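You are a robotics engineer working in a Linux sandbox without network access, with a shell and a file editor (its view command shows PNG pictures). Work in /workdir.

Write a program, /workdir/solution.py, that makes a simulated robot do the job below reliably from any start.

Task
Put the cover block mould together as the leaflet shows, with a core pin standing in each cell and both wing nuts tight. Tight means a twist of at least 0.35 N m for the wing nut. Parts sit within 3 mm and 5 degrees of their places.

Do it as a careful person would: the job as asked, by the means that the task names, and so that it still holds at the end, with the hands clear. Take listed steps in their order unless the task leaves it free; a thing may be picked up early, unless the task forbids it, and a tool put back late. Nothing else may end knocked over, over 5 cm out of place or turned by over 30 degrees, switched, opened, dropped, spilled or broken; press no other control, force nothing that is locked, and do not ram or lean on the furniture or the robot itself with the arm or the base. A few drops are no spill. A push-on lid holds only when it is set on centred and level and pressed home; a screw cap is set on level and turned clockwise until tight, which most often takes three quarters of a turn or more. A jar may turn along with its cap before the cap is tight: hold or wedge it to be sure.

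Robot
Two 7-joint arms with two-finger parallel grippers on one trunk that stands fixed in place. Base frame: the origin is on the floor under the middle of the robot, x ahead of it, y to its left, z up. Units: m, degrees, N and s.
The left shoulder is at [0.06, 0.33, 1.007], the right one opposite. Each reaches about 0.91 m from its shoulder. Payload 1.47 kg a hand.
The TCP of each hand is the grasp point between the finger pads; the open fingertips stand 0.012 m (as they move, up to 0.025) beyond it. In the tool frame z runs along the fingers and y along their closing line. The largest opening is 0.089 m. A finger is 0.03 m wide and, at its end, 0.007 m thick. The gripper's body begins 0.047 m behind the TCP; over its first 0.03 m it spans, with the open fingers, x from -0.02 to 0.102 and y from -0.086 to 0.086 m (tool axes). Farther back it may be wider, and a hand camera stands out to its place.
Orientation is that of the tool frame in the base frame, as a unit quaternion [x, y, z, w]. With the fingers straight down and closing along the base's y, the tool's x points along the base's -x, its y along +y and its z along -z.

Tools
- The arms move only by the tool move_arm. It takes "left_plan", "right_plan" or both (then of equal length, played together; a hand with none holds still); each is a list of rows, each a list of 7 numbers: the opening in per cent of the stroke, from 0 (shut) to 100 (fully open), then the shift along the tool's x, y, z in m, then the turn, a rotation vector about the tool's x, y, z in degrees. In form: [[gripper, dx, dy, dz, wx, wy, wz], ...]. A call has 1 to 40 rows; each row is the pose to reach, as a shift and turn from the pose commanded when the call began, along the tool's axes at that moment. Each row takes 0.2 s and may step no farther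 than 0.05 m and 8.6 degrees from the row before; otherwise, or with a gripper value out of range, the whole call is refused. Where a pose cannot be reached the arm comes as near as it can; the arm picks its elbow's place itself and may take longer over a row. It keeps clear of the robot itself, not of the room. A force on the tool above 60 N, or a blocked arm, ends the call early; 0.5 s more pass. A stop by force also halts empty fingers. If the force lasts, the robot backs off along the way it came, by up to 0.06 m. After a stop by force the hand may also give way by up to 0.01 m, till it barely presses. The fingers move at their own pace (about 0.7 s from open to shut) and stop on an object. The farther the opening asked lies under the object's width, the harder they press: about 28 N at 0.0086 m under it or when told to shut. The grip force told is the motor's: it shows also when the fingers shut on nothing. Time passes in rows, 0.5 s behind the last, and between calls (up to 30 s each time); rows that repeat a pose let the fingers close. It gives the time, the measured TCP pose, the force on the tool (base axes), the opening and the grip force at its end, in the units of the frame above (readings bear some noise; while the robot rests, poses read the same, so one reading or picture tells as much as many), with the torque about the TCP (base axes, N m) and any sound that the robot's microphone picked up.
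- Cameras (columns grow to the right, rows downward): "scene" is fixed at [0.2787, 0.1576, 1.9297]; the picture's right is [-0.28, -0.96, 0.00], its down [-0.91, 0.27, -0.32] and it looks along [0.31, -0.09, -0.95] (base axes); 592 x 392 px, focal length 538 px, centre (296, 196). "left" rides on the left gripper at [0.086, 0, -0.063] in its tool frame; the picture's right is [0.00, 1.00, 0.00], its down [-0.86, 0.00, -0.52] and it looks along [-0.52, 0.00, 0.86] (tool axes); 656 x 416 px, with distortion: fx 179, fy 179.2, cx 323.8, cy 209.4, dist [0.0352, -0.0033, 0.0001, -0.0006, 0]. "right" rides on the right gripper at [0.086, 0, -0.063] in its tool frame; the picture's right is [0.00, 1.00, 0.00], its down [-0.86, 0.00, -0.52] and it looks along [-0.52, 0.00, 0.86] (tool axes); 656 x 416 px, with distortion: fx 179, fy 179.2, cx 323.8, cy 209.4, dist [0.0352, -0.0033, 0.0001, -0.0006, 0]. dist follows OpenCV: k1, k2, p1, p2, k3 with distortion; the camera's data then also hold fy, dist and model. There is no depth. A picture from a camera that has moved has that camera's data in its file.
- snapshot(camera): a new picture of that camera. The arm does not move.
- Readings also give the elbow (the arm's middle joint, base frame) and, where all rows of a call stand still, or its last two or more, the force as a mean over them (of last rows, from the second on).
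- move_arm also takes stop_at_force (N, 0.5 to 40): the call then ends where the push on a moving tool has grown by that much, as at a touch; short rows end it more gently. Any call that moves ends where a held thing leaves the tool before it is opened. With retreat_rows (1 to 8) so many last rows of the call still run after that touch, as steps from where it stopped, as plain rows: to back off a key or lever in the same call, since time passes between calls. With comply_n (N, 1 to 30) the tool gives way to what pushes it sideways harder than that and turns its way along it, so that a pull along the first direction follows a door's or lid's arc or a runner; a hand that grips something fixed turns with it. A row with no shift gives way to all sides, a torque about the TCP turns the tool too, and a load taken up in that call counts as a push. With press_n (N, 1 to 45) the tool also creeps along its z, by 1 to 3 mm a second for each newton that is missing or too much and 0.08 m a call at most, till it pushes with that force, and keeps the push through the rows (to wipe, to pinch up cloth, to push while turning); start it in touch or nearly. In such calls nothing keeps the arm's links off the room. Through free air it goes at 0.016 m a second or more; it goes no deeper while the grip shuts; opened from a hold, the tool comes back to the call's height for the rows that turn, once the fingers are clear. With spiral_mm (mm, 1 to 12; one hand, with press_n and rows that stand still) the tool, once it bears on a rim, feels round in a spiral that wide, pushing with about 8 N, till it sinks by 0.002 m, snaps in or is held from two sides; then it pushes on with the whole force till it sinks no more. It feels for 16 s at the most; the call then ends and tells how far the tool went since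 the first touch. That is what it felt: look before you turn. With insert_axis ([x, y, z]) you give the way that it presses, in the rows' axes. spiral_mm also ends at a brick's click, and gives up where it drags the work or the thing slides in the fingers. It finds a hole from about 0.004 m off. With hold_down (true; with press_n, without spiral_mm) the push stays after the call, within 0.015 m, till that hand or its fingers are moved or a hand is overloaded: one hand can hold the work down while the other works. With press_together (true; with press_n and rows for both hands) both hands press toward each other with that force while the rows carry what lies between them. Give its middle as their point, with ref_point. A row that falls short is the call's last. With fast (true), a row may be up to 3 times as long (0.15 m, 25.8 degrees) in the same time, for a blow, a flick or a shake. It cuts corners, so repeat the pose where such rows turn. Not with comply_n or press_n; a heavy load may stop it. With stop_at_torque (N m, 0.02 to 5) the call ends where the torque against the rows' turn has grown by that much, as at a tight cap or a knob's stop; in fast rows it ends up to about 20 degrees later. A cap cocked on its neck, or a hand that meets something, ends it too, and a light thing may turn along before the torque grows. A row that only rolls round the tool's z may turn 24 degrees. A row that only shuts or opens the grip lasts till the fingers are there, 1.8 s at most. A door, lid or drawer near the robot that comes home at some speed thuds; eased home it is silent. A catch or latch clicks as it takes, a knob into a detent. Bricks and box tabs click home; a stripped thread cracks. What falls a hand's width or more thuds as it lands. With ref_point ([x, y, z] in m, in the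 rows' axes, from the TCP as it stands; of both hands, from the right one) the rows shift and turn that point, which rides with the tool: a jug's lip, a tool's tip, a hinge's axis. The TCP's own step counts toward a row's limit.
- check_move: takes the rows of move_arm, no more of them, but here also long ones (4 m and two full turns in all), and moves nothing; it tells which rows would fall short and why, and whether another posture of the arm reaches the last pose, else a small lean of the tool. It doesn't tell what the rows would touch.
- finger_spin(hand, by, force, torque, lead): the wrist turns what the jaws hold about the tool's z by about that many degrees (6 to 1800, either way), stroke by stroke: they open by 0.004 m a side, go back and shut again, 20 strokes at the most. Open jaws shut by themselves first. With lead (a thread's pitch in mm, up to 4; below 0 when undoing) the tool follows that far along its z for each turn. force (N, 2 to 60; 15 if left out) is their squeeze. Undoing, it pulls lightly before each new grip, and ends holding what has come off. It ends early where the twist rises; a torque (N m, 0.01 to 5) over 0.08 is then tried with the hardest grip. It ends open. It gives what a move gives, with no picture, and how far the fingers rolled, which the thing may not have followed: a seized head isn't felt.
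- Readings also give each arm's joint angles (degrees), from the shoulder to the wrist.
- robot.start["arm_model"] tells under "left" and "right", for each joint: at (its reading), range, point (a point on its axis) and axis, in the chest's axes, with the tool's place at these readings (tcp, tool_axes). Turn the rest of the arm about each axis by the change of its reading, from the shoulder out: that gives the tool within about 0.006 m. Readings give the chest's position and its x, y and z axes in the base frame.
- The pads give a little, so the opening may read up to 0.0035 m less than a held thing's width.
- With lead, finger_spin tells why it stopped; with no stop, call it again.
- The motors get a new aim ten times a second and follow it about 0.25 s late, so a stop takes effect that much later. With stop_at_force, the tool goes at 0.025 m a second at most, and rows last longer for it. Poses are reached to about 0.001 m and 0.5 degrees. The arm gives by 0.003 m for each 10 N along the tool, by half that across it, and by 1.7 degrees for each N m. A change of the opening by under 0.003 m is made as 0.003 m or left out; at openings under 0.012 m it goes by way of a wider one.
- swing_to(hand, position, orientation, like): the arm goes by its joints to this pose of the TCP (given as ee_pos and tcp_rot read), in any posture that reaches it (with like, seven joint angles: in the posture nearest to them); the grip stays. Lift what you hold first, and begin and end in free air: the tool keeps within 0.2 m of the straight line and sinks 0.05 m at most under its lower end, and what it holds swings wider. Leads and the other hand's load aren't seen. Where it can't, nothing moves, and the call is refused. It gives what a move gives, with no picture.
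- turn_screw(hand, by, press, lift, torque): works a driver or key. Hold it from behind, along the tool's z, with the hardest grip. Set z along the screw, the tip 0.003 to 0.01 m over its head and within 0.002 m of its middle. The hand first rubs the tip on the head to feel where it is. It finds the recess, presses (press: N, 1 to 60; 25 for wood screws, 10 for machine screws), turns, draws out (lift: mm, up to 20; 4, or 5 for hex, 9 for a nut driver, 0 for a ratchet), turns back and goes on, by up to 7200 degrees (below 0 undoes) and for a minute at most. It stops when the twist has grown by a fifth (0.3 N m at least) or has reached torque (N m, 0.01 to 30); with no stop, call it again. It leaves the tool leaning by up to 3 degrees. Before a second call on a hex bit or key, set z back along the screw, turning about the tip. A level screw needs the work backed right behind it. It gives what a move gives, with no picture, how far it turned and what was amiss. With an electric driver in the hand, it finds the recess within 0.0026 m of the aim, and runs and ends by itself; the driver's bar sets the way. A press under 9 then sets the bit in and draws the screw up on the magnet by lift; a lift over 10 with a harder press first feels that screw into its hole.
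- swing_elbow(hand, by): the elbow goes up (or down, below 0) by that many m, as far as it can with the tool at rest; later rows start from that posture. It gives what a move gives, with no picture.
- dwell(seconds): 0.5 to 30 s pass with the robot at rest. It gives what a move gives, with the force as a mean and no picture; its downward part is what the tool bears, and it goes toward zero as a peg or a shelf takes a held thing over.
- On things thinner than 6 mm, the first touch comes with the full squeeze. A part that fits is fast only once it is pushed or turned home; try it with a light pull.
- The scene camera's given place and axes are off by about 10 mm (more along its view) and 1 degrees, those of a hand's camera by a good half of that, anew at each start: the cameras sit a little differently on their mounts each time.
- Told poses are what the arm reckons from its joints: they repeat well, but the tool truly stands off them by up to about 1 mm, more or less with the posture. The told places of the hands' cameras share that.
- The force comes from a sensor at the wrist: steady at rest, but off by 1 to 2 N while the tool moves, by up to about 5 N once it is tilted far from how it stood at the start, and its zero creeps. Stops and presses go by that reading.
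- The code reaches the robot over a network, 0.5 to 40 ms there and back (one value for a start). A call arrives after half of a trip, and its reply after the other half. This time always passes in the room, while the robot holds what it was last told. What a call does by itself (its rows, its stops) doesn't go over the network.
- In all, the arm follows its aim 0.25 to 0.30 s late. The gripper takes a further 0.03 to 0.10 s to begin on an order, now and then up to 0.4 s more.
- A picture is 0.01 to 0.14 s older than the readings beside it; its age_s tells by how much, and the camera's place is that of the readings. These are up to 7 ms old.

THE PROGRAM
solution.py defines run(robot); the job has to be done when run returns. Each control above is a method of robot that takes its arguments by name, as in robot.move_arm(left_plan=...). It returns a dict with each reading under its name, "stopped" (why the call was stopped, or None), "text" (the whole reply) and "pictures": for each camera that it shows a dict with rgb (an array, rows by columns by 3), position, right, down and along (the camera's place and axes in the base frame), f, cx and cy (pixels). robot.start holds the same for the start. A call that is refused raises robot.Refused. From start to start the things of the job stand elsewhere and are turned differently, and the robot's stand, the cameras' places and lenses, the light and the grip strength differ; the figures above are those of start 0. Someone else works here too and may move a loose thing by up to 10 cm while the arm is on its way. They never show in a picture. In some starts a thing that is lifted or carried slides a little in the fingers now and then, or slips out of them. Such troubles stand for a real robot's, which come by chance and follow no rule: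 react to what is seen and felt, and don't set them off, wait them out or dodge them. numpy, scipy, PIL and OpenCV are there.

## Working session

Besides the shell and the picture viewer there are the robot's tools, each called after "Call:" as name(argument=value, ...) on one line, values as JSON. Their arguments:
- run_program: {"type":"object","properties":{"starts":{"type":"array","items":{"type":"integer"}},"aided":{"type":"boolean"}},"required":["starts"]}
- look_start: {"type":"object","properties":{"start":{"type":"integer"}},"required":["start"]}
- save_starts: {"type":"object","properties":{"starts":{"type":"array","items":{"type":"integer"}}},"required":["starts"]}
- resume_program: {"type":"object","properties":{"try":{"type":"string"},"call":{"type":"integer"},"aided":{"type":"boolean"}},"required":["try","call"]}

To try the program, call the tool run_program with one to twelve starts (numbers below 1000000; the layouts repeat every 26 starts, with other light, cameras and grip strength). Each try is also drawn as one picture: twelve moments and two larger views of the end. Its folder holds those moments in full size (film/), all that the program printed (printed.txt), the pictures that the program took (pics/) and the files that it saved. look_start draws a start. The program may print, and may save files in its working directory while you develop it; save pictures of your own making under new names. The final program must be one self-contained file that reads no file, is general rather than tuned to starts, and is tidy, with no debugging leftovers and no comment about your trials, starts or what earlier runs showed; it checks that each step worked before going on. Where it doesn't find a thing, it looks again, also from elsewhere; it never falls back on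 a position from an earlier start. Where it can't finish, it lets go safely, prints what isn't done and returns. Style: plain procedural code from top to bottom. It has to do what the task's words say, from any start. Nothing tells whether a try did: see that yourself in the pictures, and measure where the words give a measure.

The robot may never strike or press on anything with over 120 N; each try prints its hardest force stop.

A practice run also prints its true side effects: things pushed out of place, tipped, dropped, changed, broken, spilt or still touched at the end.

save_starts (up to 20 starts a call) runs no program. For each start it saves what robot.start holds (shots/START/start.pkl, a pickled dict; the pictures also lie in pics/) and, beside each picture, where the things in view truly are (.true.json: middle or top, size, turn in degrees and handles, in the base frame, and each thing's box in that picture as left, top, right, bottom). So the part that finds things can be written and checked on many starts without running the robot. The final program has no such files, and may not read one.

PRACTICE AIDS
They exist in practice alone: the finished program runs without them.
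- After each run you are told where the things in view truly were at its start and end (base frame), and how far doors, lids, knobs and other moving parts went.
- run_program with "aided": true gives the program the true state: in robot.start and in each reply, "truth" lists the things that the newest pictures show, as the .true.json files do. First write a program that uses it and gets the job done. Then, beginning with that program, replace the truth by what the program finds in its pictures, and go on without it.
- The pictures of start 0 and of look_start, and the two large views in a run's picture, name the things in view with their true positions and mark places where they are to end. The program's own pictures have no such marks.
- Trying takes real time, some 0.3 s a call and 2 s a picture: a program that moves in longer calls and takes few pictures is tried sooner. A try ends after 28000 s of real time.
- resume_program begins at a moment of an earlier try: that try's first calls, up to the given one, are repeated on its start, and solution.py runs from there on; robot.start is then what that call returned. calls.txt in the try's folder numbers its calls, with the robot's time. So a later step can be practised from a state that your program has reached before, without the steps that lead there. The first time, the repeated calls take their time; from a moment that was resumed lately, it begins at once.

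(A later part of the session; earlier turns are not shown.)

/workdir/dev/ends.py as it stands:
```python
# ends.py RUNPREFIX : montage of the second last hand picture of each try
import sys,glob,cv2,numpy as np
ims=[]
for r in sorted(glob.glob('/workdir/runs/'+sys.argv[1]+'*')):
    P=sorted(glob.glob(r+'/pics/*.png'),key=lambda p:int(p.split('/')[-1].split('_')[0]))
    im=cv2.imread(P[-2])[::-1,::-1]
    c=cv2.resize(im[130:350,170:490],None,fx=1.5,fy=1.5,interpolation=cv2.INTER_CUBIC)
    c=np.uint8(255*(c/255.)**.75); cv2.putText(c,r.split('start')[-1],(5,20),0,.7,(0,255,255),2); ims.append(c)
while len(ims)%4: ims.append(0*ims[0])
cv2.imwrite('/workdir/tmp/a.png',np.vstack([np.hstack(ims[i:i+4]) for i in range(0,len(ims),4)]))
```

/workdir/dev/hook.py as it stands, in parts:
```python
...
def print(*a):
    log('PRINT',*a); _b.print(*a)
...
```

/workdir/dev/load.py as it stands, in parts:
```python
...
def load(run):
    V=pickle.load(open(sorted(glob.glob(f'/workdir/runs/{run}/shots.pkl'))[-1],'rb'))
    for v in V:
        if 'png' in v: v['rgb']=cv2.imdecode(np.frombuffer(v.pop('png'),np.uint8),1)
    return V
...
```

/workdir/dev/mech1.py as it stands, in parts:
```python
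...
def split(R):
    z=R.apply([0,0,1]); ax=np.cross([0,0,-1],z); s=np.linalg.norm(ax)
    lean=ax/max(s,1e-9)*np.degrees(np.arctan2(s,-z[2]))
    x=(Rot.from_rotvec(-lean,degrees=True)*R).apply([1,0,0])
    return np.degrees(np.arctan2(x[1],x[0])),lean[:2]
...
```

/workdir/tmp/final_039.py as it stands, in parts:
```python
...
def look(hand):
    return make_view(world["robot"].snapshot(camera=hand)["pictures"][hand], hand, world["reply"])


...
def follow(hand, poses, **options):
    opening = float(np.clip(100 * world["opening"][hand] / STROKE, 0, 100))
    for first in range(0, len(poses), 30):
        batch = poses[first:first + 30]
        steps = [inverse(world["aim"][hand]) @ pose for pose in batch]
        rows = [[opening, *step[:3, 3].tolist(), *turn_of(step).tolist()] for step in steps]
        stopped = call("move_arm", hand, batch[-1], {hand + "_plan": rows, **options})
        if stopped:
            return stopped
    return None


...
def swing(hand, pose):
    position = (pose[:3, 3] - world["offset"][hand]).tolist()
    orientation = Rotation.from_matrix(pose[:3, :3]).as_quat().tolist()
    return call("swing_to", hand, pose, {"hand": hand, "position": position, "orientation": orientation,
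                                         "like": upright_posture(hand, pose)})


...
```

Call:
run_program(starts=[281,282,283,284,285])

```text
start 281: the program ran to its end; ended at 818 s after 512 calls; force stops 0; side effects: none; picture: runs/042_start281/film.png
truly, at the start (base frame, m): mould side middle [0.701, 0.262, 0.764], turned 177.0 degrees; divider plate middle [0.635, -0.186, 0.78], turned -82.0 degrees; end block middle [0.616, 0.433, 0.769], turned -64.0 degrees; mould side middle [0.634, 0.327, 0.764], turned 3.0 degrees; divider plate middle [0.641, -0.234, 0.78], turned -82.0 degrees; end block middle [0.484, -0.191, 0.769], turned 101.0 degrees; core pin middle [0.733, -0.168, 0.788], turned -82.0 degrees; core pin middle [0.74, -0.216, 0.788], turned -82.0 degrees; core pin middle [0.747, -0.264, 0.788], turned -82.0 degrees; wing nut middle [0.458, 0.35, 0.757], turned -156.0 degrees; wing nut middle [0.536, -0.378, 0.757], turned -163.0 degrees
truly, at the end (base frame, m): mould side middle [0.698, 0.046, 0.78], turned 98.0 degrees; divider plate middle [0.66, 0.068, 0.789], turned -82.0 degrees; end block middle [0.649, 0.14, 0.785], turned -82.0 degrees; mould side middle [0.628, 0.036, 0.78], turned -82.0 degrees; divider plate middle [0.667, 0.015, 0.789], turned -82.0 degrees; end block middle [0.678, -0.058, 0.785], turned 98.0 degrees; core pin middle [0.656, 0.094, 0.786], turned -72.0 degrees; core pin middle [0.663, 0.041, 0.786], turned 7.0 degrees; core pin middle [0.671, -0.013, 0.786], turned 8.0 degrees; wing nut middle [0.649, 0.139, 0.821], turned -11.0 degrees; wing nut middle [0.677, -0.058, 0.821], turned 29.0 degrees
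Setback: a block could not be reached
The mould is put together.

start 282: the program ran to its end; ended at 999 s after 596 calls; force stops 0; side effects: none; picture: runs/042_start282/film.png
truly, at the start (base frame, m): mould side middle [0.764, 0.199, 0.751], turned 172.0 degrees; divider plate middle [0.604, -0.231, 0.767], turned -97.0 degrees; end block middle [0.688, 0.464, 0.756], turned -117.0 degrees; mould side middle [0.767, 0.266, 0.751], turned -6.0 degrees; divider plate middle [0.597, -0.282, 0.767], turned -97.0 degrees; end block middle [0.596, -0.404, 0.756], turned -95.0 degrees; core pin middle [0.703, -0.238, 0.776], turned -97.0 degrees; core pin middle [0.697, -0.289, 0.776], turned -97.0 degrees; core pin middle [0.69, -0.341, 0.776], turned -97.0 degrees; wing nut middle [0.716, 0.352, 0.743], turned -160.0 degrees; wing nut middle [0.504, -0.196, 0.743], turned 82.0 degrees; bar chair middle [0.791, 0.787, 0.753], turned -108.0 degrees
truly, at the end (base frame, m): mould side middle [0.729, -0.026, 0.767], turned 83.0 degrees; divider plate middle [0.695, 0.007, 0.778], turned -98.0 degrees; end block middle [0.705, 0.085, 0.773], turned -98.0 degrees; mould side middle [0.654, -0.016, 0.767], turned -97.0 degrees; divider plate middle [0.688, -0.05, 0.778], turned -97.0 degrees; end block middle [0.678, -0.127, 0.773], turned -98.0 degrees; core pin middle [0.699, 0.036, 0.774], turned -7.0 degrees; core pin middle [0.691, -0.021, 0.774], turned -9.0 degrees; core pin middle [0.684, -0.079, 0.774], turned -8.0 degrees; wing nut middle [0.705, 0.084, 0.811], turned -131.0 degrees; wing nut middle [0.678, -0.127, 0.811], turned 88.0 degrees
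Setback: a block slipped out of the fingers
The mould is put together.

start 283: the program ran to its end; ended at 800 s after 499 calls; force stops 0; side effects: none; picture: runs/042_start283/film.png
truly, at the start (base frame, m): mould side middle [0.556, 0.039, 0.77], turned -3.0 degrees; divider plate middle [0.556, -0.377, 0.787], turned -99.0 degrees; end block middle [0.725, 0.265, 0.775], turned -11.0 degrees; mould side middle [0.614, 0.138, 0.77], turned -8.0 degrees; divider plate middle [0.549, -0.428, 0.787], turned -99.0 degrees; end block middle [0.562, -0.6, 0.775], turned 40.0 degrees; core pin middle [0.656, -0.386, 0.795], turned -99.0 degrees; core pin middle [0.648, -0.437, 0.795], turned -99.0 degrees; core pin middle [0.641, -0.489, 0.795], turned -99.0 degrees; wing nut middle [0.809, 0.087, 0.763], turned 123.0 degrees; wing nut middle [0.463, -0.369, 0.763], turned 62.0 degrees
truly, at the end (base frame, m): mould side middle [0.611, -0.164, 0.787], turned -99.0 degrees; divider plate middle [0.654, -0.141, 0.797], turned -98.0 degrees; end block middle [0.665, -0.064, 0.792], turned -99.0 degrees; mould side middle [0.685, -0.175, 0.787], turned 81.0 degrees; divider plate middle [0.645, -0.198, 0.797], turned -98.0 degrees; end block middle [0.633, -0.275, 0.792], turned 81.0 degrees; core pin middle [0.657, -0.112, 0.793], turned -25.0 degrees; core pin middle [0.649, -0.169, 0.793], turned 6.0 degrees; core pin middle [0.64, -0.227, 0.793], turned 6.0 degrees; wing nut middle [0.664, -0.064, 0.831], turned -2.0 degrees; wing nut middle [0.632, -0.275, 0.831], turned -29.0 degrees
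The mould is put together.

start 284: the program ran to its end; ended at 738 s after 461 calls; force stops 0; side effects: none; picture: runs/042_start284/film.png
truly, at the start (base frame, m): mould side middle [0.486, 0.017, 0.756], turned 57.0 degrees; divider plate middle [0.584, -0.256, 0.772], turned -92.0 degrees; end block middle [0.585, 0.319, 0.761], turned 11.0 degrees; mould side middle [0.526, 0.193, 0.756], turned -8.0 degrees; divider plate middle [0.582, -0.306, 0.772], turned -92.0 degrees; end block middle [0.48, -0.184, 0.761], turned 59.0 degrees; core pin middle [0.684, -0.255, 0.78], turned -92.0 degrees; core pin middle [0.682, -0.305, 0.78], turned -92.0 degrees; core pin middle [0.68, -0.355, 0.78], turned -92.0 degrees; wing nut middle [0.812, 0.356, 0.749], turned 153.0 degrees; wing nut middle [0.765, -0.251, 0.749], turned 34.0 degrees
truly, at the end (base frame, m): mould side middle [0.617, -0.037, 0.772], turned -93.0 degrees; divider plate middle [0.655, -0.01, 0.782], turned -92.0 degrees; end block middle [0.658, 0.064, 0.777], turned 87.0 degrees; mould side middle [0.69, -0.04, 0.772], turned 88.0 degrees; divider plate middle [0.653, -0.066, 0.782], turned -92.0 degrees; end block middle [0.65, -0.142, 0.777], turned 87.0 degrees; core pin middle [0.656, 0.017, 0.778], turned -2.0 degrees; core pin middle [0.653, -0.039, 0.778], turned -1.0 degrees; core pin middle [0.651, -0.095, 0.778], turned -1.0 degrees; wing nut middle [0.658, 0.064, 0.814], turned 136.0 degrees; wing nut middle [0.649, -0.142, 0.814], turned 175.0 degrees
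The mould is put together.

start 285: the program ran to its end; ended at 803 s after 512 calls; force stops 0; side effects: none; picture: runs/042_start285/film.png
truly, at the start (base frame, m): mould side middle [0.557, 0.16, 0.76], turned 16.0 degrees; divider plate middle [0.558, -0.246, 0.777], turned -94.0 degrees; end block middle [0.516, 0.383, 0.765], turned -159.0 degrees; mould side middle [0.695, 0.247, 0.76], turned -6.0 degrees; divider plate middle [0.555, -0.298, 0.777], turned -94.0 degrees; end block middle [0.532, -0.436, 0.765], turned -55.0 degrees; core pin middle [0.658, -0.247, 0.785], turned -94.0 degrees; core pin middle [0.655, -0.298, 0.785], turned -94.0 degrees; core pin middle [0.652, -0.35, 0.785], turned -94.0 degrees; wing nut middle [0.655, 0.333, 0.752], turned 171.0 degrees; wing nut middle [0.423, -0.09, 0.752], turned 121.0 degrees
truly, at the end (base frame, m): mould side middle [0.594, -0.029, 0.777], turned -94.0 degrees; divider plate middle [0.634, -0.002, 0.787], turned -94.0 degrees; end block middle [0.639, 0.076, 0.782], turned -94.0 degrees; mould side middle [0.669, -0.033, 0.777], turned 86.0 degrees; divider plate middle [0.631, -0.06, 0.787], turned -94.0 degrees; end block middle [0.626, -0.138, 0.782], turned -94.0 degrees; core pin middle [0.636, 0.027, 0.783], turned -2.0 degrees; core pin middle [0.632, -0.031, 0.783], turned -4.0 degrees; core pin middle [0.628, -0.09, 0.783], turned -5.0 degrees; wing nut middle [0.639, 0.075, 0.821], turned 104.0 degrees; wing nut middle [0.625, -0.138, 0.821], turned 149.0 degrees
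The mould is put together.
```

```bash
cd /workdir && python3 dev/ends.py '04[12]'; grep -c . runs/042_start281/calls.txt; awk '{print $1,$2,$4}' runs/042_start281/calls.txt | sed -n 150,235p | tr '\n' ';' | sed 's/move_arm/m/g; s/swing_to/s/g; s/snapshot/P/g'; ls runs/042_start281/pics | grep png | tr '\n' ' '
```

```text
512
150 228.7 m;151 229.6 m;152 231.5 m;153 233.4 s;154 234.8 s;155 236.0 s;156 238.4 s;157 240.7 s;158 242.7 s;159 242.7 P;160 244.5 s;161 246.3 s;162 246.3 P;163 248.2 s;164 250.1 s;165 250.1 P;166 252.6 m;167 254.2 s;168 256.4 s;169 257.8 s;170 257.8 P;171 259.1 m;172 262.7 m;173 264.3 m;174 266.2 m;175 267.4 s;176 269.2 s;177 271.3 m;178 271.3 P;179 272.5 m;180 277.0 m;181 278.3 m;182 280.0 m;183 283.0 s;184 284.2 s;185 285.5 s;186 286.7 m;187 287.9 s;188 289.2 s;189 289.2 P;190 290.4 m;191 293.4 m;192 295.3 m;193 299.2 m;194 300.1 m;195 302.2 s;196 304.3 s;197 304.3 P;198 306.7 s;199 306.7 P;200 309.1 s;201 309.1 P;202 311.5 s;203 311.5 P;204 324.4 m;205 326.3 s;206 328.0 s;207 328.0 P;208 329.2 m;209 332.7 m;210 334.1 m;211 336.0 m;212 338.1 s;213 339.8 s;214 341.8 m;215 341.8 P;216 343.0 m;217 347.5 m;218 348.9 m;219 350.6 m;220 352.2 s;221 353.5 s;222 354.8 s;223 356.6 m;224 358.4 s;225 359.8 s;226 361.5 s;227 361.5 P;228 363.4 s;229 365.1 s;230 365.2 P;231 367.1 s;232 369.0 s;233 369.0 P;234 371.2 m;235 372.7 s;000_left.png 000_right.png 000_scene.png 006_scene.png 011_left.png 013_left.png 016_left.png 019_left.png 021_left.png 023_left.png 027_left.png 030_left.png 034_left.png 036_left.png 039_left.png 047_right.png 049_right.png 053_right.png 055_right.png 058_right.png 060_right.png 063_right.png 067_right.png 070_right.png 073_right.png 075_right.png 085_left.png 096_left.png 108_left.png 118_left.png 128_left.png 131_left.png 135_left.png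 144_right.png 154_right.png 163_right.png 173_right.png 186_left.png 189_left.png 192_left.png 198_left.png 207_left.png 219_right.png 228_right.png 230_right.png 232_right.png 234_right.png 239_right.png 248_right.png 261_left.png 264_left.png 267_left.png 272_left.png 281_left.png 381_right.png 391_right.png 485_right.png 495_right.png 501_right.png 506_right.png 515_right.png 522_right.png 527_right.png 536_right.png 542_right.png 552_left.png 555_left.png 558_left.png 
```

View /workdir/tmp/a.png

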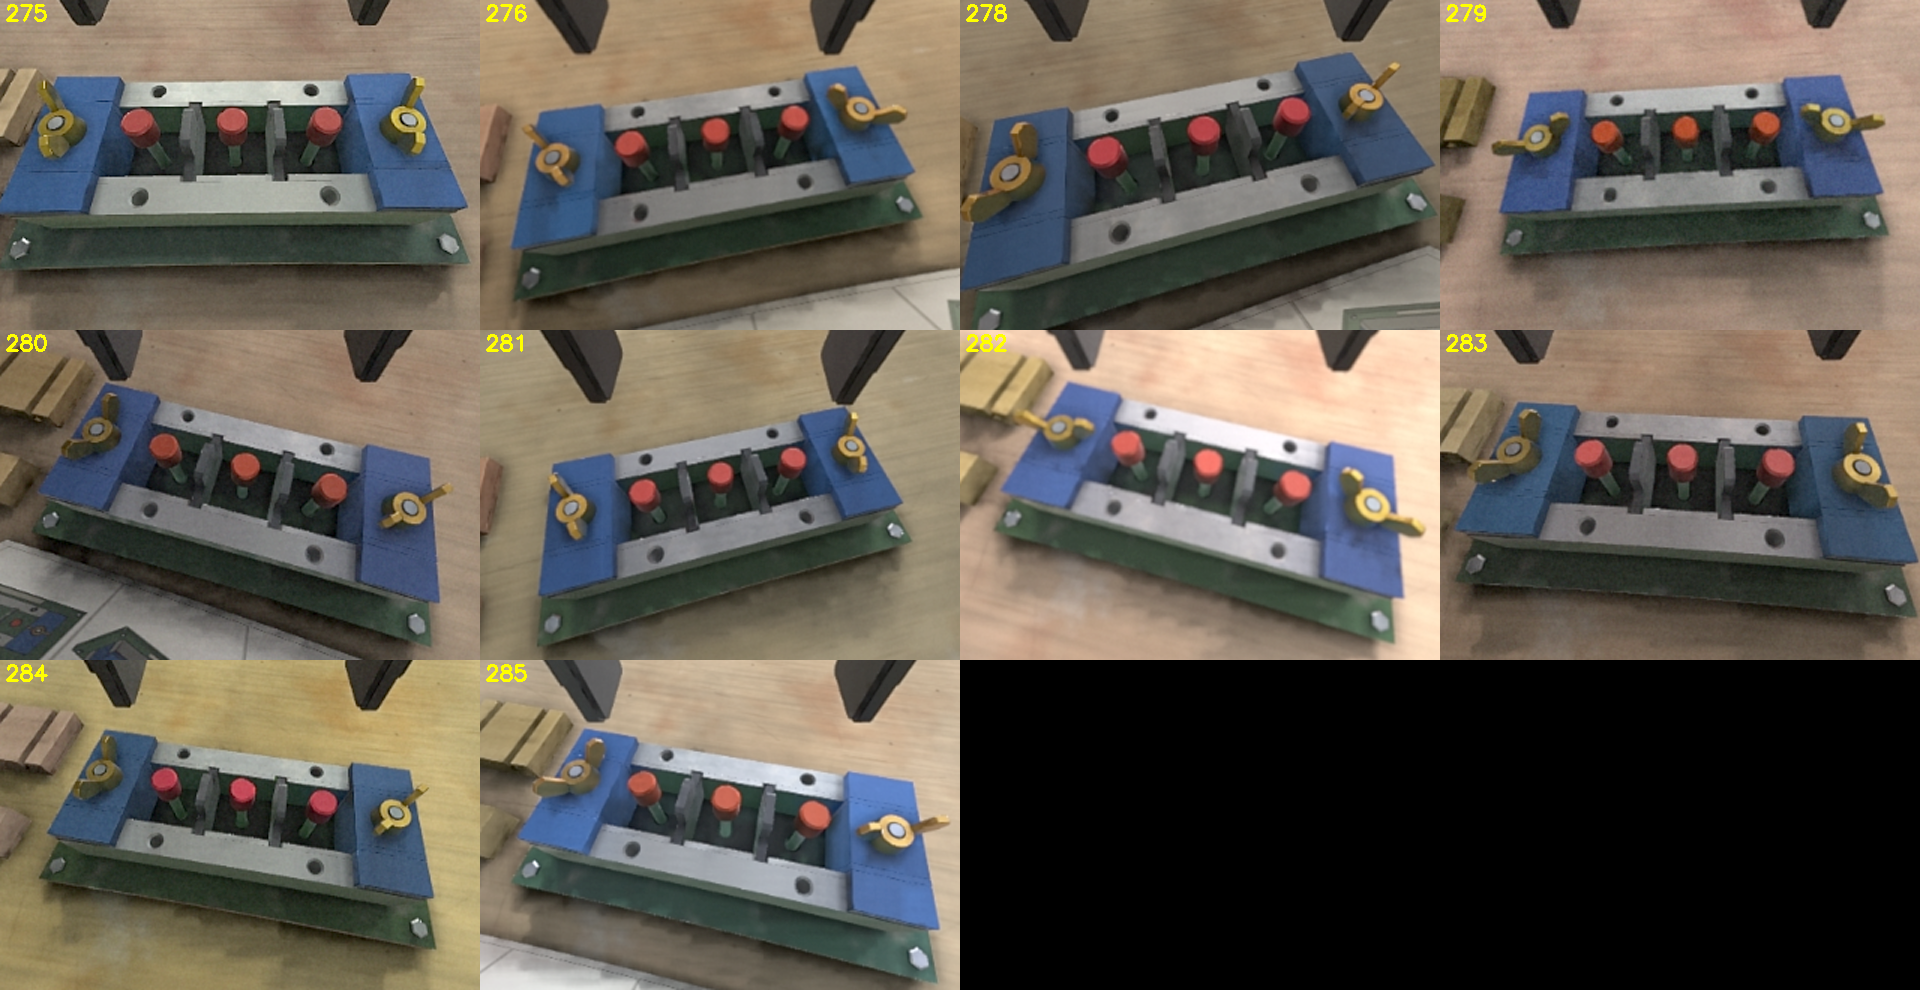

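```bash
cd /workdir && ls runs/040_start262/pics | grep png | sed -n 26,42p | tr '\n' ' '; cat > tmp/m.py <<'E'
import cv2,numpy as np,glob,json
def g(r,n):
    p=glob.glob(f'/workdir/runs/{r}/pics/{n:03d}_*.png')[0]; j=json.load(open(p[:-3]+'json')); print(r,n,j['position'])
    c=cv2.imread(p)[::-1,::-1][40:360,128:528].copy(); cv2.putText(c,f'{r[-3:]}:{n}',(5,20),0,.6,(0,255,255),2); return c
N=[int(p.split('/')[-1][:3]) for p in sorted(glob.glob('/workdir/runs/040_start262/pics/*.png'))][26:36]
ims=[g('042_start281',n) for n in (219,228,230,232,239)]+[g('040_start262',n) for n in N]
cv2.imwrite('/workdir/tmp/a.png',np.vstack([np.hstack(ims[i:i+5]) for i in range(0,15,5)]))
E
python3 tmp/m.py
```

```text
076_right.png 086_left.png 096_left.png 099_left.png 101_left.png 103_left.png 108_left.png 119_left.png 130_left.png 141_left.png 150_left.png 153_left.png 156_left.png 165_right.png 175_right.png 184_right.png 194_right.png 042_start281 219 [0.5683, -0.1747, 0.9135]
042_start281 228 [0.437, -0.255, 0.9843]
042_start281 230 [0.5443, -0.2434, 0.9843]
042_start281 232 [0.5416, -0.1349, 0.9841]
042_start281 239 [0.5607, -0.2419, 0.9137]
040_start262 86 [0.8317, 0.2832, 0.9094]
040_start262 96 [0.6672, 0.346, 0.9801]
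040_start262 99 [0.7721, 0.3638, 0.9904]
040_start262 101 [0.799, 0.2602, 0.9926]
040_start262 103 [0.6979, 0.224, 0.9841]
040_start262 108 [0.7907, 0.3304, 0.9103]
040_start262 119 [0.6806, 0.0877, 0.8913]
040_start262 130 [0.7861, 0.1838, 0.9086]
040_start262 141 [0.6171, -0.0818, 0.891]
040_start262 150 [0.6173, 0.089, 0.9821]
```

View /workdir/tmp/a.png

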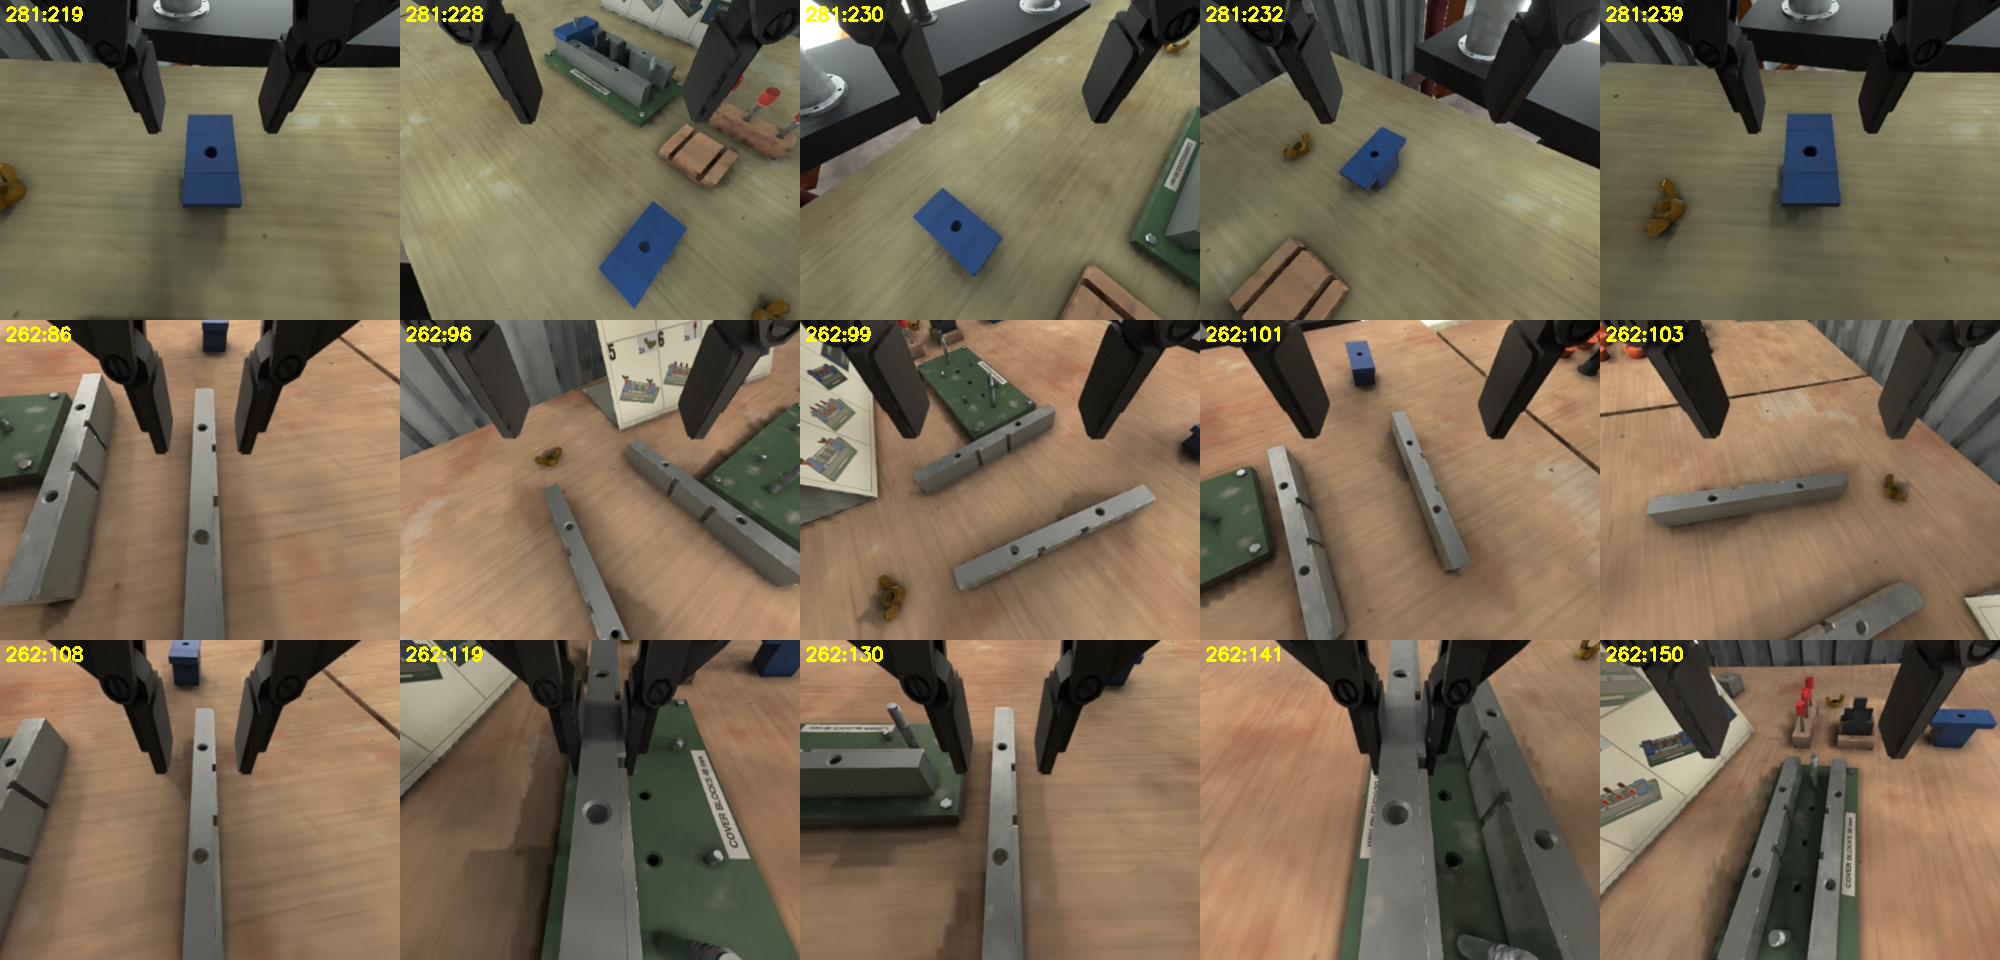

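Call:
run_program(starts=[48213,170342,295877,413056,560921,688404,802739,951168])

```text
start 48213: the program ran to its end; ended at 844 s after 536 calls; force stops 0; side effects: none; picture: runs/043_start48213/film.png
truly, at the start (base frame, m): mould side middle [0.524, 0.16, 0.769], turned 4.0 degrees; divider plate middle [0.549, -0.24, 0.784], turned -92.0 degrees; end block middle [0.603, 0.43, 0.773], turned 81.0 degrees; mould side middle [0.668, 0.246, 0.769], turned 11.0 degrees; divider plate middle [0.547, -0.288, 0.784], turned -92.0 degrees; end block middle [0.654, -0.454, 0.773], turned -179.0 degrees; core pin middle [0.649, -0.24, 0.792], turned -92.0 degrees; core pin middle [0.647, -0.288, 0.792], turned -92.0 degrees; core pin middle [0.645, -0.337, 0.792], turned -92.0 degrees; wing nut middle [0.76, 0.134, 0.761], turned -165.0 degrees; wing nut middle [0.719, -0.325, 0.761], turned -16.0 degrees
truly, at the end (base frame, m): mould side middle [0.584, -0.021, 0.784], turned -93.0 degrees; divider plate middle [0.62, 0.005, 0.794], turned -92.0 degrees; end block middle [0.624, 0.078, 0.789], turned 87.0 degrees; mould side middle [0.654, -0.023, 0.784], turned 88.0 degrees; divider plate middle [0.618, -0.049, 0.794], turned -92.0 degrees; end block middle [0.614, -0.122, 0.789], turned -93.0 degrees; core pin middle [0.621, 0.033, 0.79], turned -15.0 degrees; core pin middle [0.619, -0.022, 0.79], turned -61.0 degrees; core pin middle [0.616, -0.076, 0.79], turned -5.0 degrees; wing nut middle [0.623, 0.078, 0.825], turned -109.0 degrees; wing nut middle [0.614, -0.122, 0.825], turned -69.0 degrees
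The mould is put together.

start 170342: the program ran to its end; ended at 1122 s after 647 calls; force stops 0; side effects: none; picture: runs/043_start170342/film.png
truly, at the start (base frame, m): mould side middle [0.398, -0.237, 0.761], turned 21.0 degrees; divider plate middle [0.53, -0.566, 0.777], turned -103.0 degrees; end block middle [0.877, -0.099, 0.766], turned -41.0 degrees; mould side middle [0.67, -0.051, 0.761], turned -20.0 degrees; divider plate middle [0.518, -0.616, 0.777], turned -103.0 degrees; end block middle [0.376, -0.58, 0.766], turned -75.0 degrees; core pin middle [0.629, -0.584, 0.785], turned -103.0 degrees; core pin middle [0.617, -0.634, 0.785], turned -103.0 degrees; core pin middle [0.605, -0.684, 0.785], turned -103.0 degrees; wing nut middle [0.699, 0.069, 0.753], turned -139.0 degrees; wing nut middle [0.608, -0.744, 0.753], turned -39.0 degrees
truly, at the end (base frame, m): mould side middle [0.602, -0.358, 0.777], turned -103.0 degrees; divider plate middle [0.645, -0.339, 0.787], turned -103.0 degrees; end block middle [0.664, -0.263, 0.782], turned -103.0 degrees; mould side middle [0.675, -0.376, 0.777], turned 77.0 degrees; divider plate middle [0.633, -0.395, 0.787], turned -103.0 degrees; end block middle [0.615, -0.47, 0.782], turned -103.0 degrees; core pin middle [0.652, -0.31, 0.783], turned -15.0 degrees; core pin middle [0.638, -0.366, 0.783], turned -13.0 degrees; core pin middle [0.625, -0.423, 0.783], turned 2.0 degrees; wing nut middle [0.663, -0.264, 0.821], turned 42.0 degrees; wing nut middle [0.614, -0.47, 0.821], turned -159.0 degrees
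Setback: a side slipped out of the fingers
Setback: a side was not gripped
Setback: a side slipped out of the fingers
Setback: a side is no longer where it was
The mould is put together.

start 295877: the program ran to its end; ended at 825 s after 515 calls; force stops 0; side effects: none; picture: runs/043_start295877/film.png
truly, at the start (base frame, m): mould side middle [0.556, 0.039, 0.77], turned -3.0 degrees; divider plate middle [0.556, -0.377, 0.787], turned -99.0 degrees; end block middle [0.725, 0.265, 0.775], turned -11.0 degrees; mould side middle [0.614, 0.138, 0.77], turned -8.0 degrees; divider plate middle [0.549, -0.428, 0.787], turned -99.0 degrees; end block middle [0.562, -0.6, 0.775], turned 40.0 degrees; core pin middle [0.656, -0.386, 0.795], turned -99.0 degrees; core pin middle [0.648, -0.437, 0.795], turned -99.0 degrees; core pin middle [0.641, -0.489, 0.795], turned -99.0 degrees; wing nut middle [0.809, 0.087, 0.763], turned 123.0 degrees; wing nut middle [0.463, -0.369, 0.763], turned 62.0 degrees
truly, at the end (base frame, m): mould side middle [0.611, -0.164, 0.787], turned -98.0 degrees; divider plate middle [0.653, -0.141, 0.797], turned -98.0 degrees; end block middle [0.665, -0.064, 0.792], turned 81.0 degrees; mould side middle [0.685, -0.175, 0.787], turned 81.0 degrees; divider plate middle [0.645, -0.198, 0.797], turned -99.0 degrees; end block middle [0.633, -0.275, 0.792], turned 81.0 degrees; core pin middle [0.657, -0.112, 0.793], turned -25.0 degrees; core pin middle [0.648, -0.169, 0.793], turned -21.0 degrees; core pin middle [0.639, -0.227, 0.793], turned 6.0 degrees; wing nut middle [0.664, -0.064, 0.831], turned -9.0 degrees; wing nut middle [0.632, -0.275, 0.831], turned -28.0 degrees
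Setback: a block is no longer where it was
The mould is put together.

start 413056: the program ran to its end; ended at 918 s after 552 calls; force stops 0; side effects: none; picture: runs/043_start413056/film.png
truly, at the start (base frame, m): mould side middle [0.575, 0.223, 0.752], turned 14.0 degrees; divider plate middle [0.597, -0.24, 0.769], turned -99.0 degrees; end block middle [0.762, 0.368, 0.757], turned 50.0 degrees; mould side middle [0.866, 0.232, 0.752], turned -2.0 degrees; divider plate middle [0.589, -0.292, 0.769], turned -99.0 degrees; end block middle [0.521, -0.093, 0.757], turned -75.0 degrees; core pin middle [0.697, -0.249, 0.777], turned -99.0 degrees; core pin middle [0.689, -0.301, 0.777], turned -99.0 degrees; core pin middle [0.681, -0.353, 0.777], turned -99.0 degrees; wing nut middle [0.897, 0.379, 0.744], turned -143.0 degrees; wing nut middle [0.703, -0.484, 0.744], turned -163.0 degrees
truly, at the end (base frame, m): mould side middle [0.653, -0.027, 0.769], turned -99.0 degrees; divider plate middle [0.694, -0.004, 0.779], turned -99.0 degrees; end block middle [0.708, 0.074, 0.774], turned 81.0 degrees; mould side middle [0.728, -0.039, 0.769], turned 81.0 degrees; divider plate middle [0.687, -0.062, 0.779], turned -99.0 degrees; end block middle [0.674, -0.14, 0.774], turned -99.0 degrees; core pin middle [0.7, 0.025, 0.775], turned -7.0 degrees; core pin middle [0.691, -0.033, 0.775], turned -9.0 degrees; core pin middle [0.682, -0.091, 0.775], turned -9.0 degrees; wing nut middle [0.707, 0.074, 0.813], turned 130.0 degrees; wing nut middle [0.674, -0.14, 0.813], turned 169.0 degrees
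Setback: a nut slipped out of the fingers
The mould is put together.

start 560921: the program ran to its end; ended at 870 s after 551 calls; force stops 0; side effects: none; picture: runs/043_start560921/film.png
truly, at the start (base frame, m): mould side middle [0.556, 0.039, 0.77], turned -3.0 degrees; divider plate middle [0.556, -0.377, 0.787], turned -99.0 degrees; end block middle [0.725, 0.265, 0.775], turned -11.0 degrees; mould side middle [0.614, 0.138, 0.77], turned -8.0 degrees; divider plate middle [0.549, -0.428, 0.787], turned -99.0 degrees; end block middle [0.562, -0.6, 0.775], turned 40.0 degrees; core pin middle [0.656, -0.386, 0.795], turned -99.0 degrees; core pin middle [0.648, -0.437, 0.795], turned -99.0 degrees; core pin middle [0.641, -0.489, 0.795], turned -99.0 degrees; wing nut middle [0.809, 0.087, 0.763], turned 123.0 degrees; wing nut middle [0.463, -0.369, 0.763], turned 62.0 degrees
truly, at the end (base frame, m): mould side middle [0.611, -0.164, 0.787], turned -99.0 degrees; divider plate middle [0.653, -0.141, 0.797], turned -98.0 degrees; end block middle [0.664, -0.064, 0.792], turned -99.0 degrees; mould side middle [0.686, -0.175, 0.787], turned 81.0 degrees; divider plate middle [0.645, -0.197, 0.797], turned -99.0 degrees; end block middle [0.633, -0.275, 0.792], turned 81.0 degrees; core pin middle [0.657, -0.112, 0.793], turned -9.0 degrees; core pin middle [0.648, -0.17, 0.793], turned 37.0 degrees; core pin middle [0.64, -0.226, 0.793], turned 7.0 degrees; wing nut middle [0.664, -0.064, 0.831], turned -4.0 degrees; wing nut middle [0.632, -0.275, 0.831], turned -20.0 degrees
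Setback: a pin does not sit in its place
The mould is put together.

start 688404: the program ran to its end; ended at 958 s after 574 calls; force stops 0; side effects: none; picture: runs/043_start688404/film.png
truly, at the start (base frame, m): mould side middle [0.702, 0.185, 0.768], turned 0.0 degrees; divider plate middle [0.594, -0.22, 0.783], turned -89.0 degrees; end block middle [0.442, 0.362, 0.772], turned 78.0 degrees; mould side middle [0.749, 0.296, 0.768], turned -9.0 degrees; divider plate middle [0.595, -0.267, 0.783], turned -89.0 degrees; end block middle [0.436, -0.243, 0.772], turned 88.0 degrees; core pin middle [0.694, -0.215, 0.79], turned -89.0 degrees; core pin middle [0.695, -0.261, 0.79], turned -89.0 degrees; core pin middle [0.696, -0.308, 0.79], turned -89.0 degrees; wing nut middle [0.898, 0.296, 0.761], turned -94.0 degrees; wing nut middle [0.647, -0.359, 0.761], turned -154.0 degrees
truly, at the end (base frame, m): mould side middle [0.615, 0.002, 0.783], turned -88.0 degrees; divider plate middle [0.649, 0.029, 0.792], turned -88.0 degrees; end block middle [0.647, 0.099, 0.787], turned 91.0 degrees; mould side middle [0.682, 0.004, 0.783], turned 91.0 degrees; divider plate middle [0.65, -0.023, 0.792], turned -88.0 degrees; end block middle [0.652, -0.093, 0.787], turned 91.0 degrees; core pin middle [0.647, 0.055, 0.788], turned -72.0 degrees; core pin middle [0.649, 0.002, 0.788], turned -45.0 degrees; core pin middle [0.65, -0.049, 0.788], turned -11.0 degrees; wing nut middle [0.646, 0.099, 0.822], turned 37.0 degrees; wing nut middle [0.651, -0.093, 0.822], turned -99.0 degrees
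Setback: a side is no longer where it was
Setback: a pin does not sit in its place
The mould is put together.

start 802739: the program ran to its end; ended at 927 s after 562 calls; force stops 0; side effects: none; picture: runs/043_start802739/film.png
truly, at the start (base frame, m): mould side middle [0.696, 0.293, 0.76], turned 162.0 degrees; divider plate middle [0.586, -0.119, 0.777], turned -91.0 degrees; end block middle [0.483, 0.424, 0.765], turned 64.0 degrees; mould side middle [0.727, 0.421, 0.76], turned 3.0 degrees; divider plate middle [0.586, -0.173, 0.777], turned -91.0 degrees; end block middle [0.542, -0.308, 0.765], turned 29.0 degrees; core pin middle [0.687, -0.114, 0.785], turned -91.0 degrees; core pin middle [0.686, -0.168, 0.785], turned -91.0 degrees; core pin middle [0.685, -0.221, 0.785], turned -91.0 degrees; wing nut middle [0.725, 0.53, 0.752], turned 5.0 degrees; wing nut middle [0.739, -0.304, 0.752], turned 104.0 degrees
truly, at the end (base frame, m): mould side middle [0.612, 0.099, 0.777], turned -91.0 degrees; divider plate middle [0.651, 0.128, 0.787], turned -91.0 degrees; end block middle [0.652, 0.209, 0.782], turned 89.0 degrees; mould side middle [0.689, 0.097, 0.777], turned 89.0 degrees; divider plate middle [0.65, 0.068, 0.787], turned -91.0 degrees; end block middle [0.649, -0.012, 0.782], turned 89.0 degrees; core pin middle [0.651, 0.158, 0.783], turned -121.0 degrees; core pin middle [0.65, 0.098, 0.783], turned 3.0 degrees; core pin middle [0.649, 0.038, 0.783], turned 0.0 degrees; wing nut middle [0.652, 0.208, 0.822], turned 162.0 degrees; wing nut middle [0.648, -0.012, 0.822], turned 24.0 degrees
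Setback: a pin slipped out of the fingers
The mould is put together.

start 951168: the program ran to its end; ended at 802 s after 504 calls; force stops 0; side effects: none; picture: runs/043_start951168/film.png
truly, at the start (base frame, m): mould side middle [0.434, 0.147, 0.752], turned -172.0 degrees; divider plate middle [0.629, -0.169, 0.769], turned -86.0 degrees; end block middle [0.553, 0.463, 0.757], turned -68.0 degrees; mould side middle [0.609, 0.339, 0.752], turned 170.0 degrees; divider plate middle [0.632, -0.222, 0.769], turned -86.0 degrees; end block middle [0.492, -0.008, 0.757], turned 41.0 degrees; core pin middle [0.728, -0.155, 0.778], turned -86.0 degrees; core pin middle [0.732, -0.209, 0.778], turned -86.0 degrees; core pin middle [0.735, -0.262, 0.778], turned -86.0 degrees; wing nut middle [0.785, 0.408, 0.744], turned -129.0 degrees; wing nut middle [0.804, -0.031, 0.744], turned 123.0 degrees
truly, at the end (base frame, m): mould side middle [0.635, 0.05, 0.769], turned -86.0 degrees; divider plate middle [0.672, 0.082, 0.78], turned -86.0 degrees; end block middle [0.667, 0.163, 0.774], turned -86.0 degrees; mould side middle [0.712, 0.055, 0.769], turned 94.0 degrees; divider plate middle [0.676, 0.023, 0.78], turned -86.0 degrees; end block middle [0.681, -0.058, 0.774], turned 94.0 degrees; core pin middle [0.669, 0.113, 0.775], turned 6.0 degrees; core pin middle [0.673, 0.053, 0.775], turned 4.0 degrees; core pin middle [0.678, -0.007, 0.775], turned 5.0 degrees; wing nut middle [0.666, 0.163, 0.814], turned -49.0 degrees; wing nut middle [0.681, -0.057, 0.814], turned 171.0 degrees
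The mould is put together.
```

```bash
cd /workdir && python3 dev/ends.py 043
cmp solution.py tmp/final_039.py && cmp solution.py runs/043_start951168/solution.py && echo same file
R="runs/039* runs/04[0-3]*"; for r in $R; do cat $r/printed.txt; echo; done | grep . | sort | uniq -c | sort -rn
echo "tries with slips: $(for r in $R; do grep -l slipped $r/printed.txt; done | wc -l)"; echo "tries with any setback: $(for r in $R; do grep -l Setback $r/printed.txt; done | wc -l)"; grep -n "#" solution.py | grep -iv -- "-----" | cut -c1-130; grep -n "print(" solution.py
```

```text
same file
     34 The mould is put together.
      4 Setback: a side is no longer where it was
      4 Setback: a nut slipped out of the fingers
      4 Setback: a block slipped out of the fingers
      3 Setback: a side slipped out of the fingers
      3 Setback: a pin slipped out of the fingers
      3 Setback: a pin does not sit in its place
      3 Setback: a block is no longer where it was
      1 Setback: a side was not gripped
      1 Setback: a side could not be reached
      1 Setback: a pin is no longer where it was
      1 Setback: a divider slipped out of the fingers
      1 Setback: a block could not be reached
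tries with slips: 9
tries with any setback: 16
22:# The robot.
33:# The mould's proportions in millimetres; its true size is measured.
42:# The leaflet's steps in order: each part's places on the plate as (x, y, z, heading).
50:# How far above its place a part first meets the mould, and a turn after which it fits just as well.
54:# Where a part can be held: the turn that puts the closing line (y) across it, the width between
55:# the pads, the point held, and how far the fingertips reach beyond that point.
67:# The turns in which a part lies still when it has fallen over, those nearest to being stood up first.
70:# Tilts at which a part can be let go, each with the turn in which it then comes to rest.
77:# The share of their outline by which things with faint edges are believed.
86:# Half the length and width of the bench top round the plate. Walls stand behind it and to its right.
89:# What is known so far:
90:#   robot, reply          the robot and what it last told
91:#   aim, opening, held    each hand's commanded pose and opening, and the part being carried
92:#   mount, offset         corrections to where the cameras sit and to where the arms believe they are
93:#   scale, green, shapes  the mould's size, its plate's colour, and the models of all kinds of things
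94:#   bench, plate, things  the bench top's pose, the base plate, and everything on the bench
1828:        print("Setback:", setback)
1914:            print(f"Setback: a {kind} does not sit in its place")
1939:        print("Giving up:", reason)
1944:    print("Not fitted: " + ", ".join(undone) if undone else "The mould is put together.")
```

View /workdir/tmp/a.png

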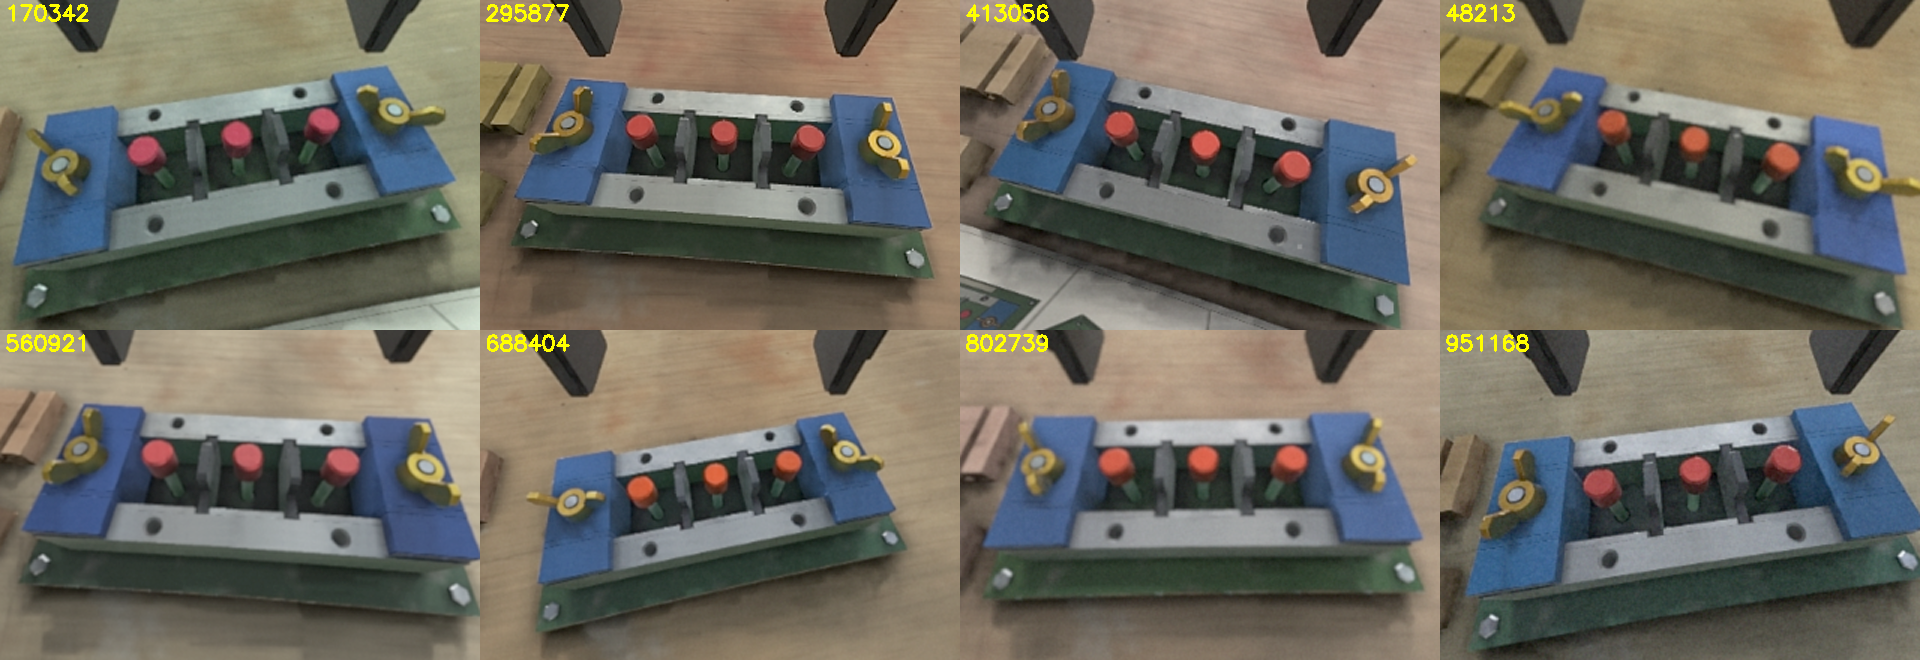

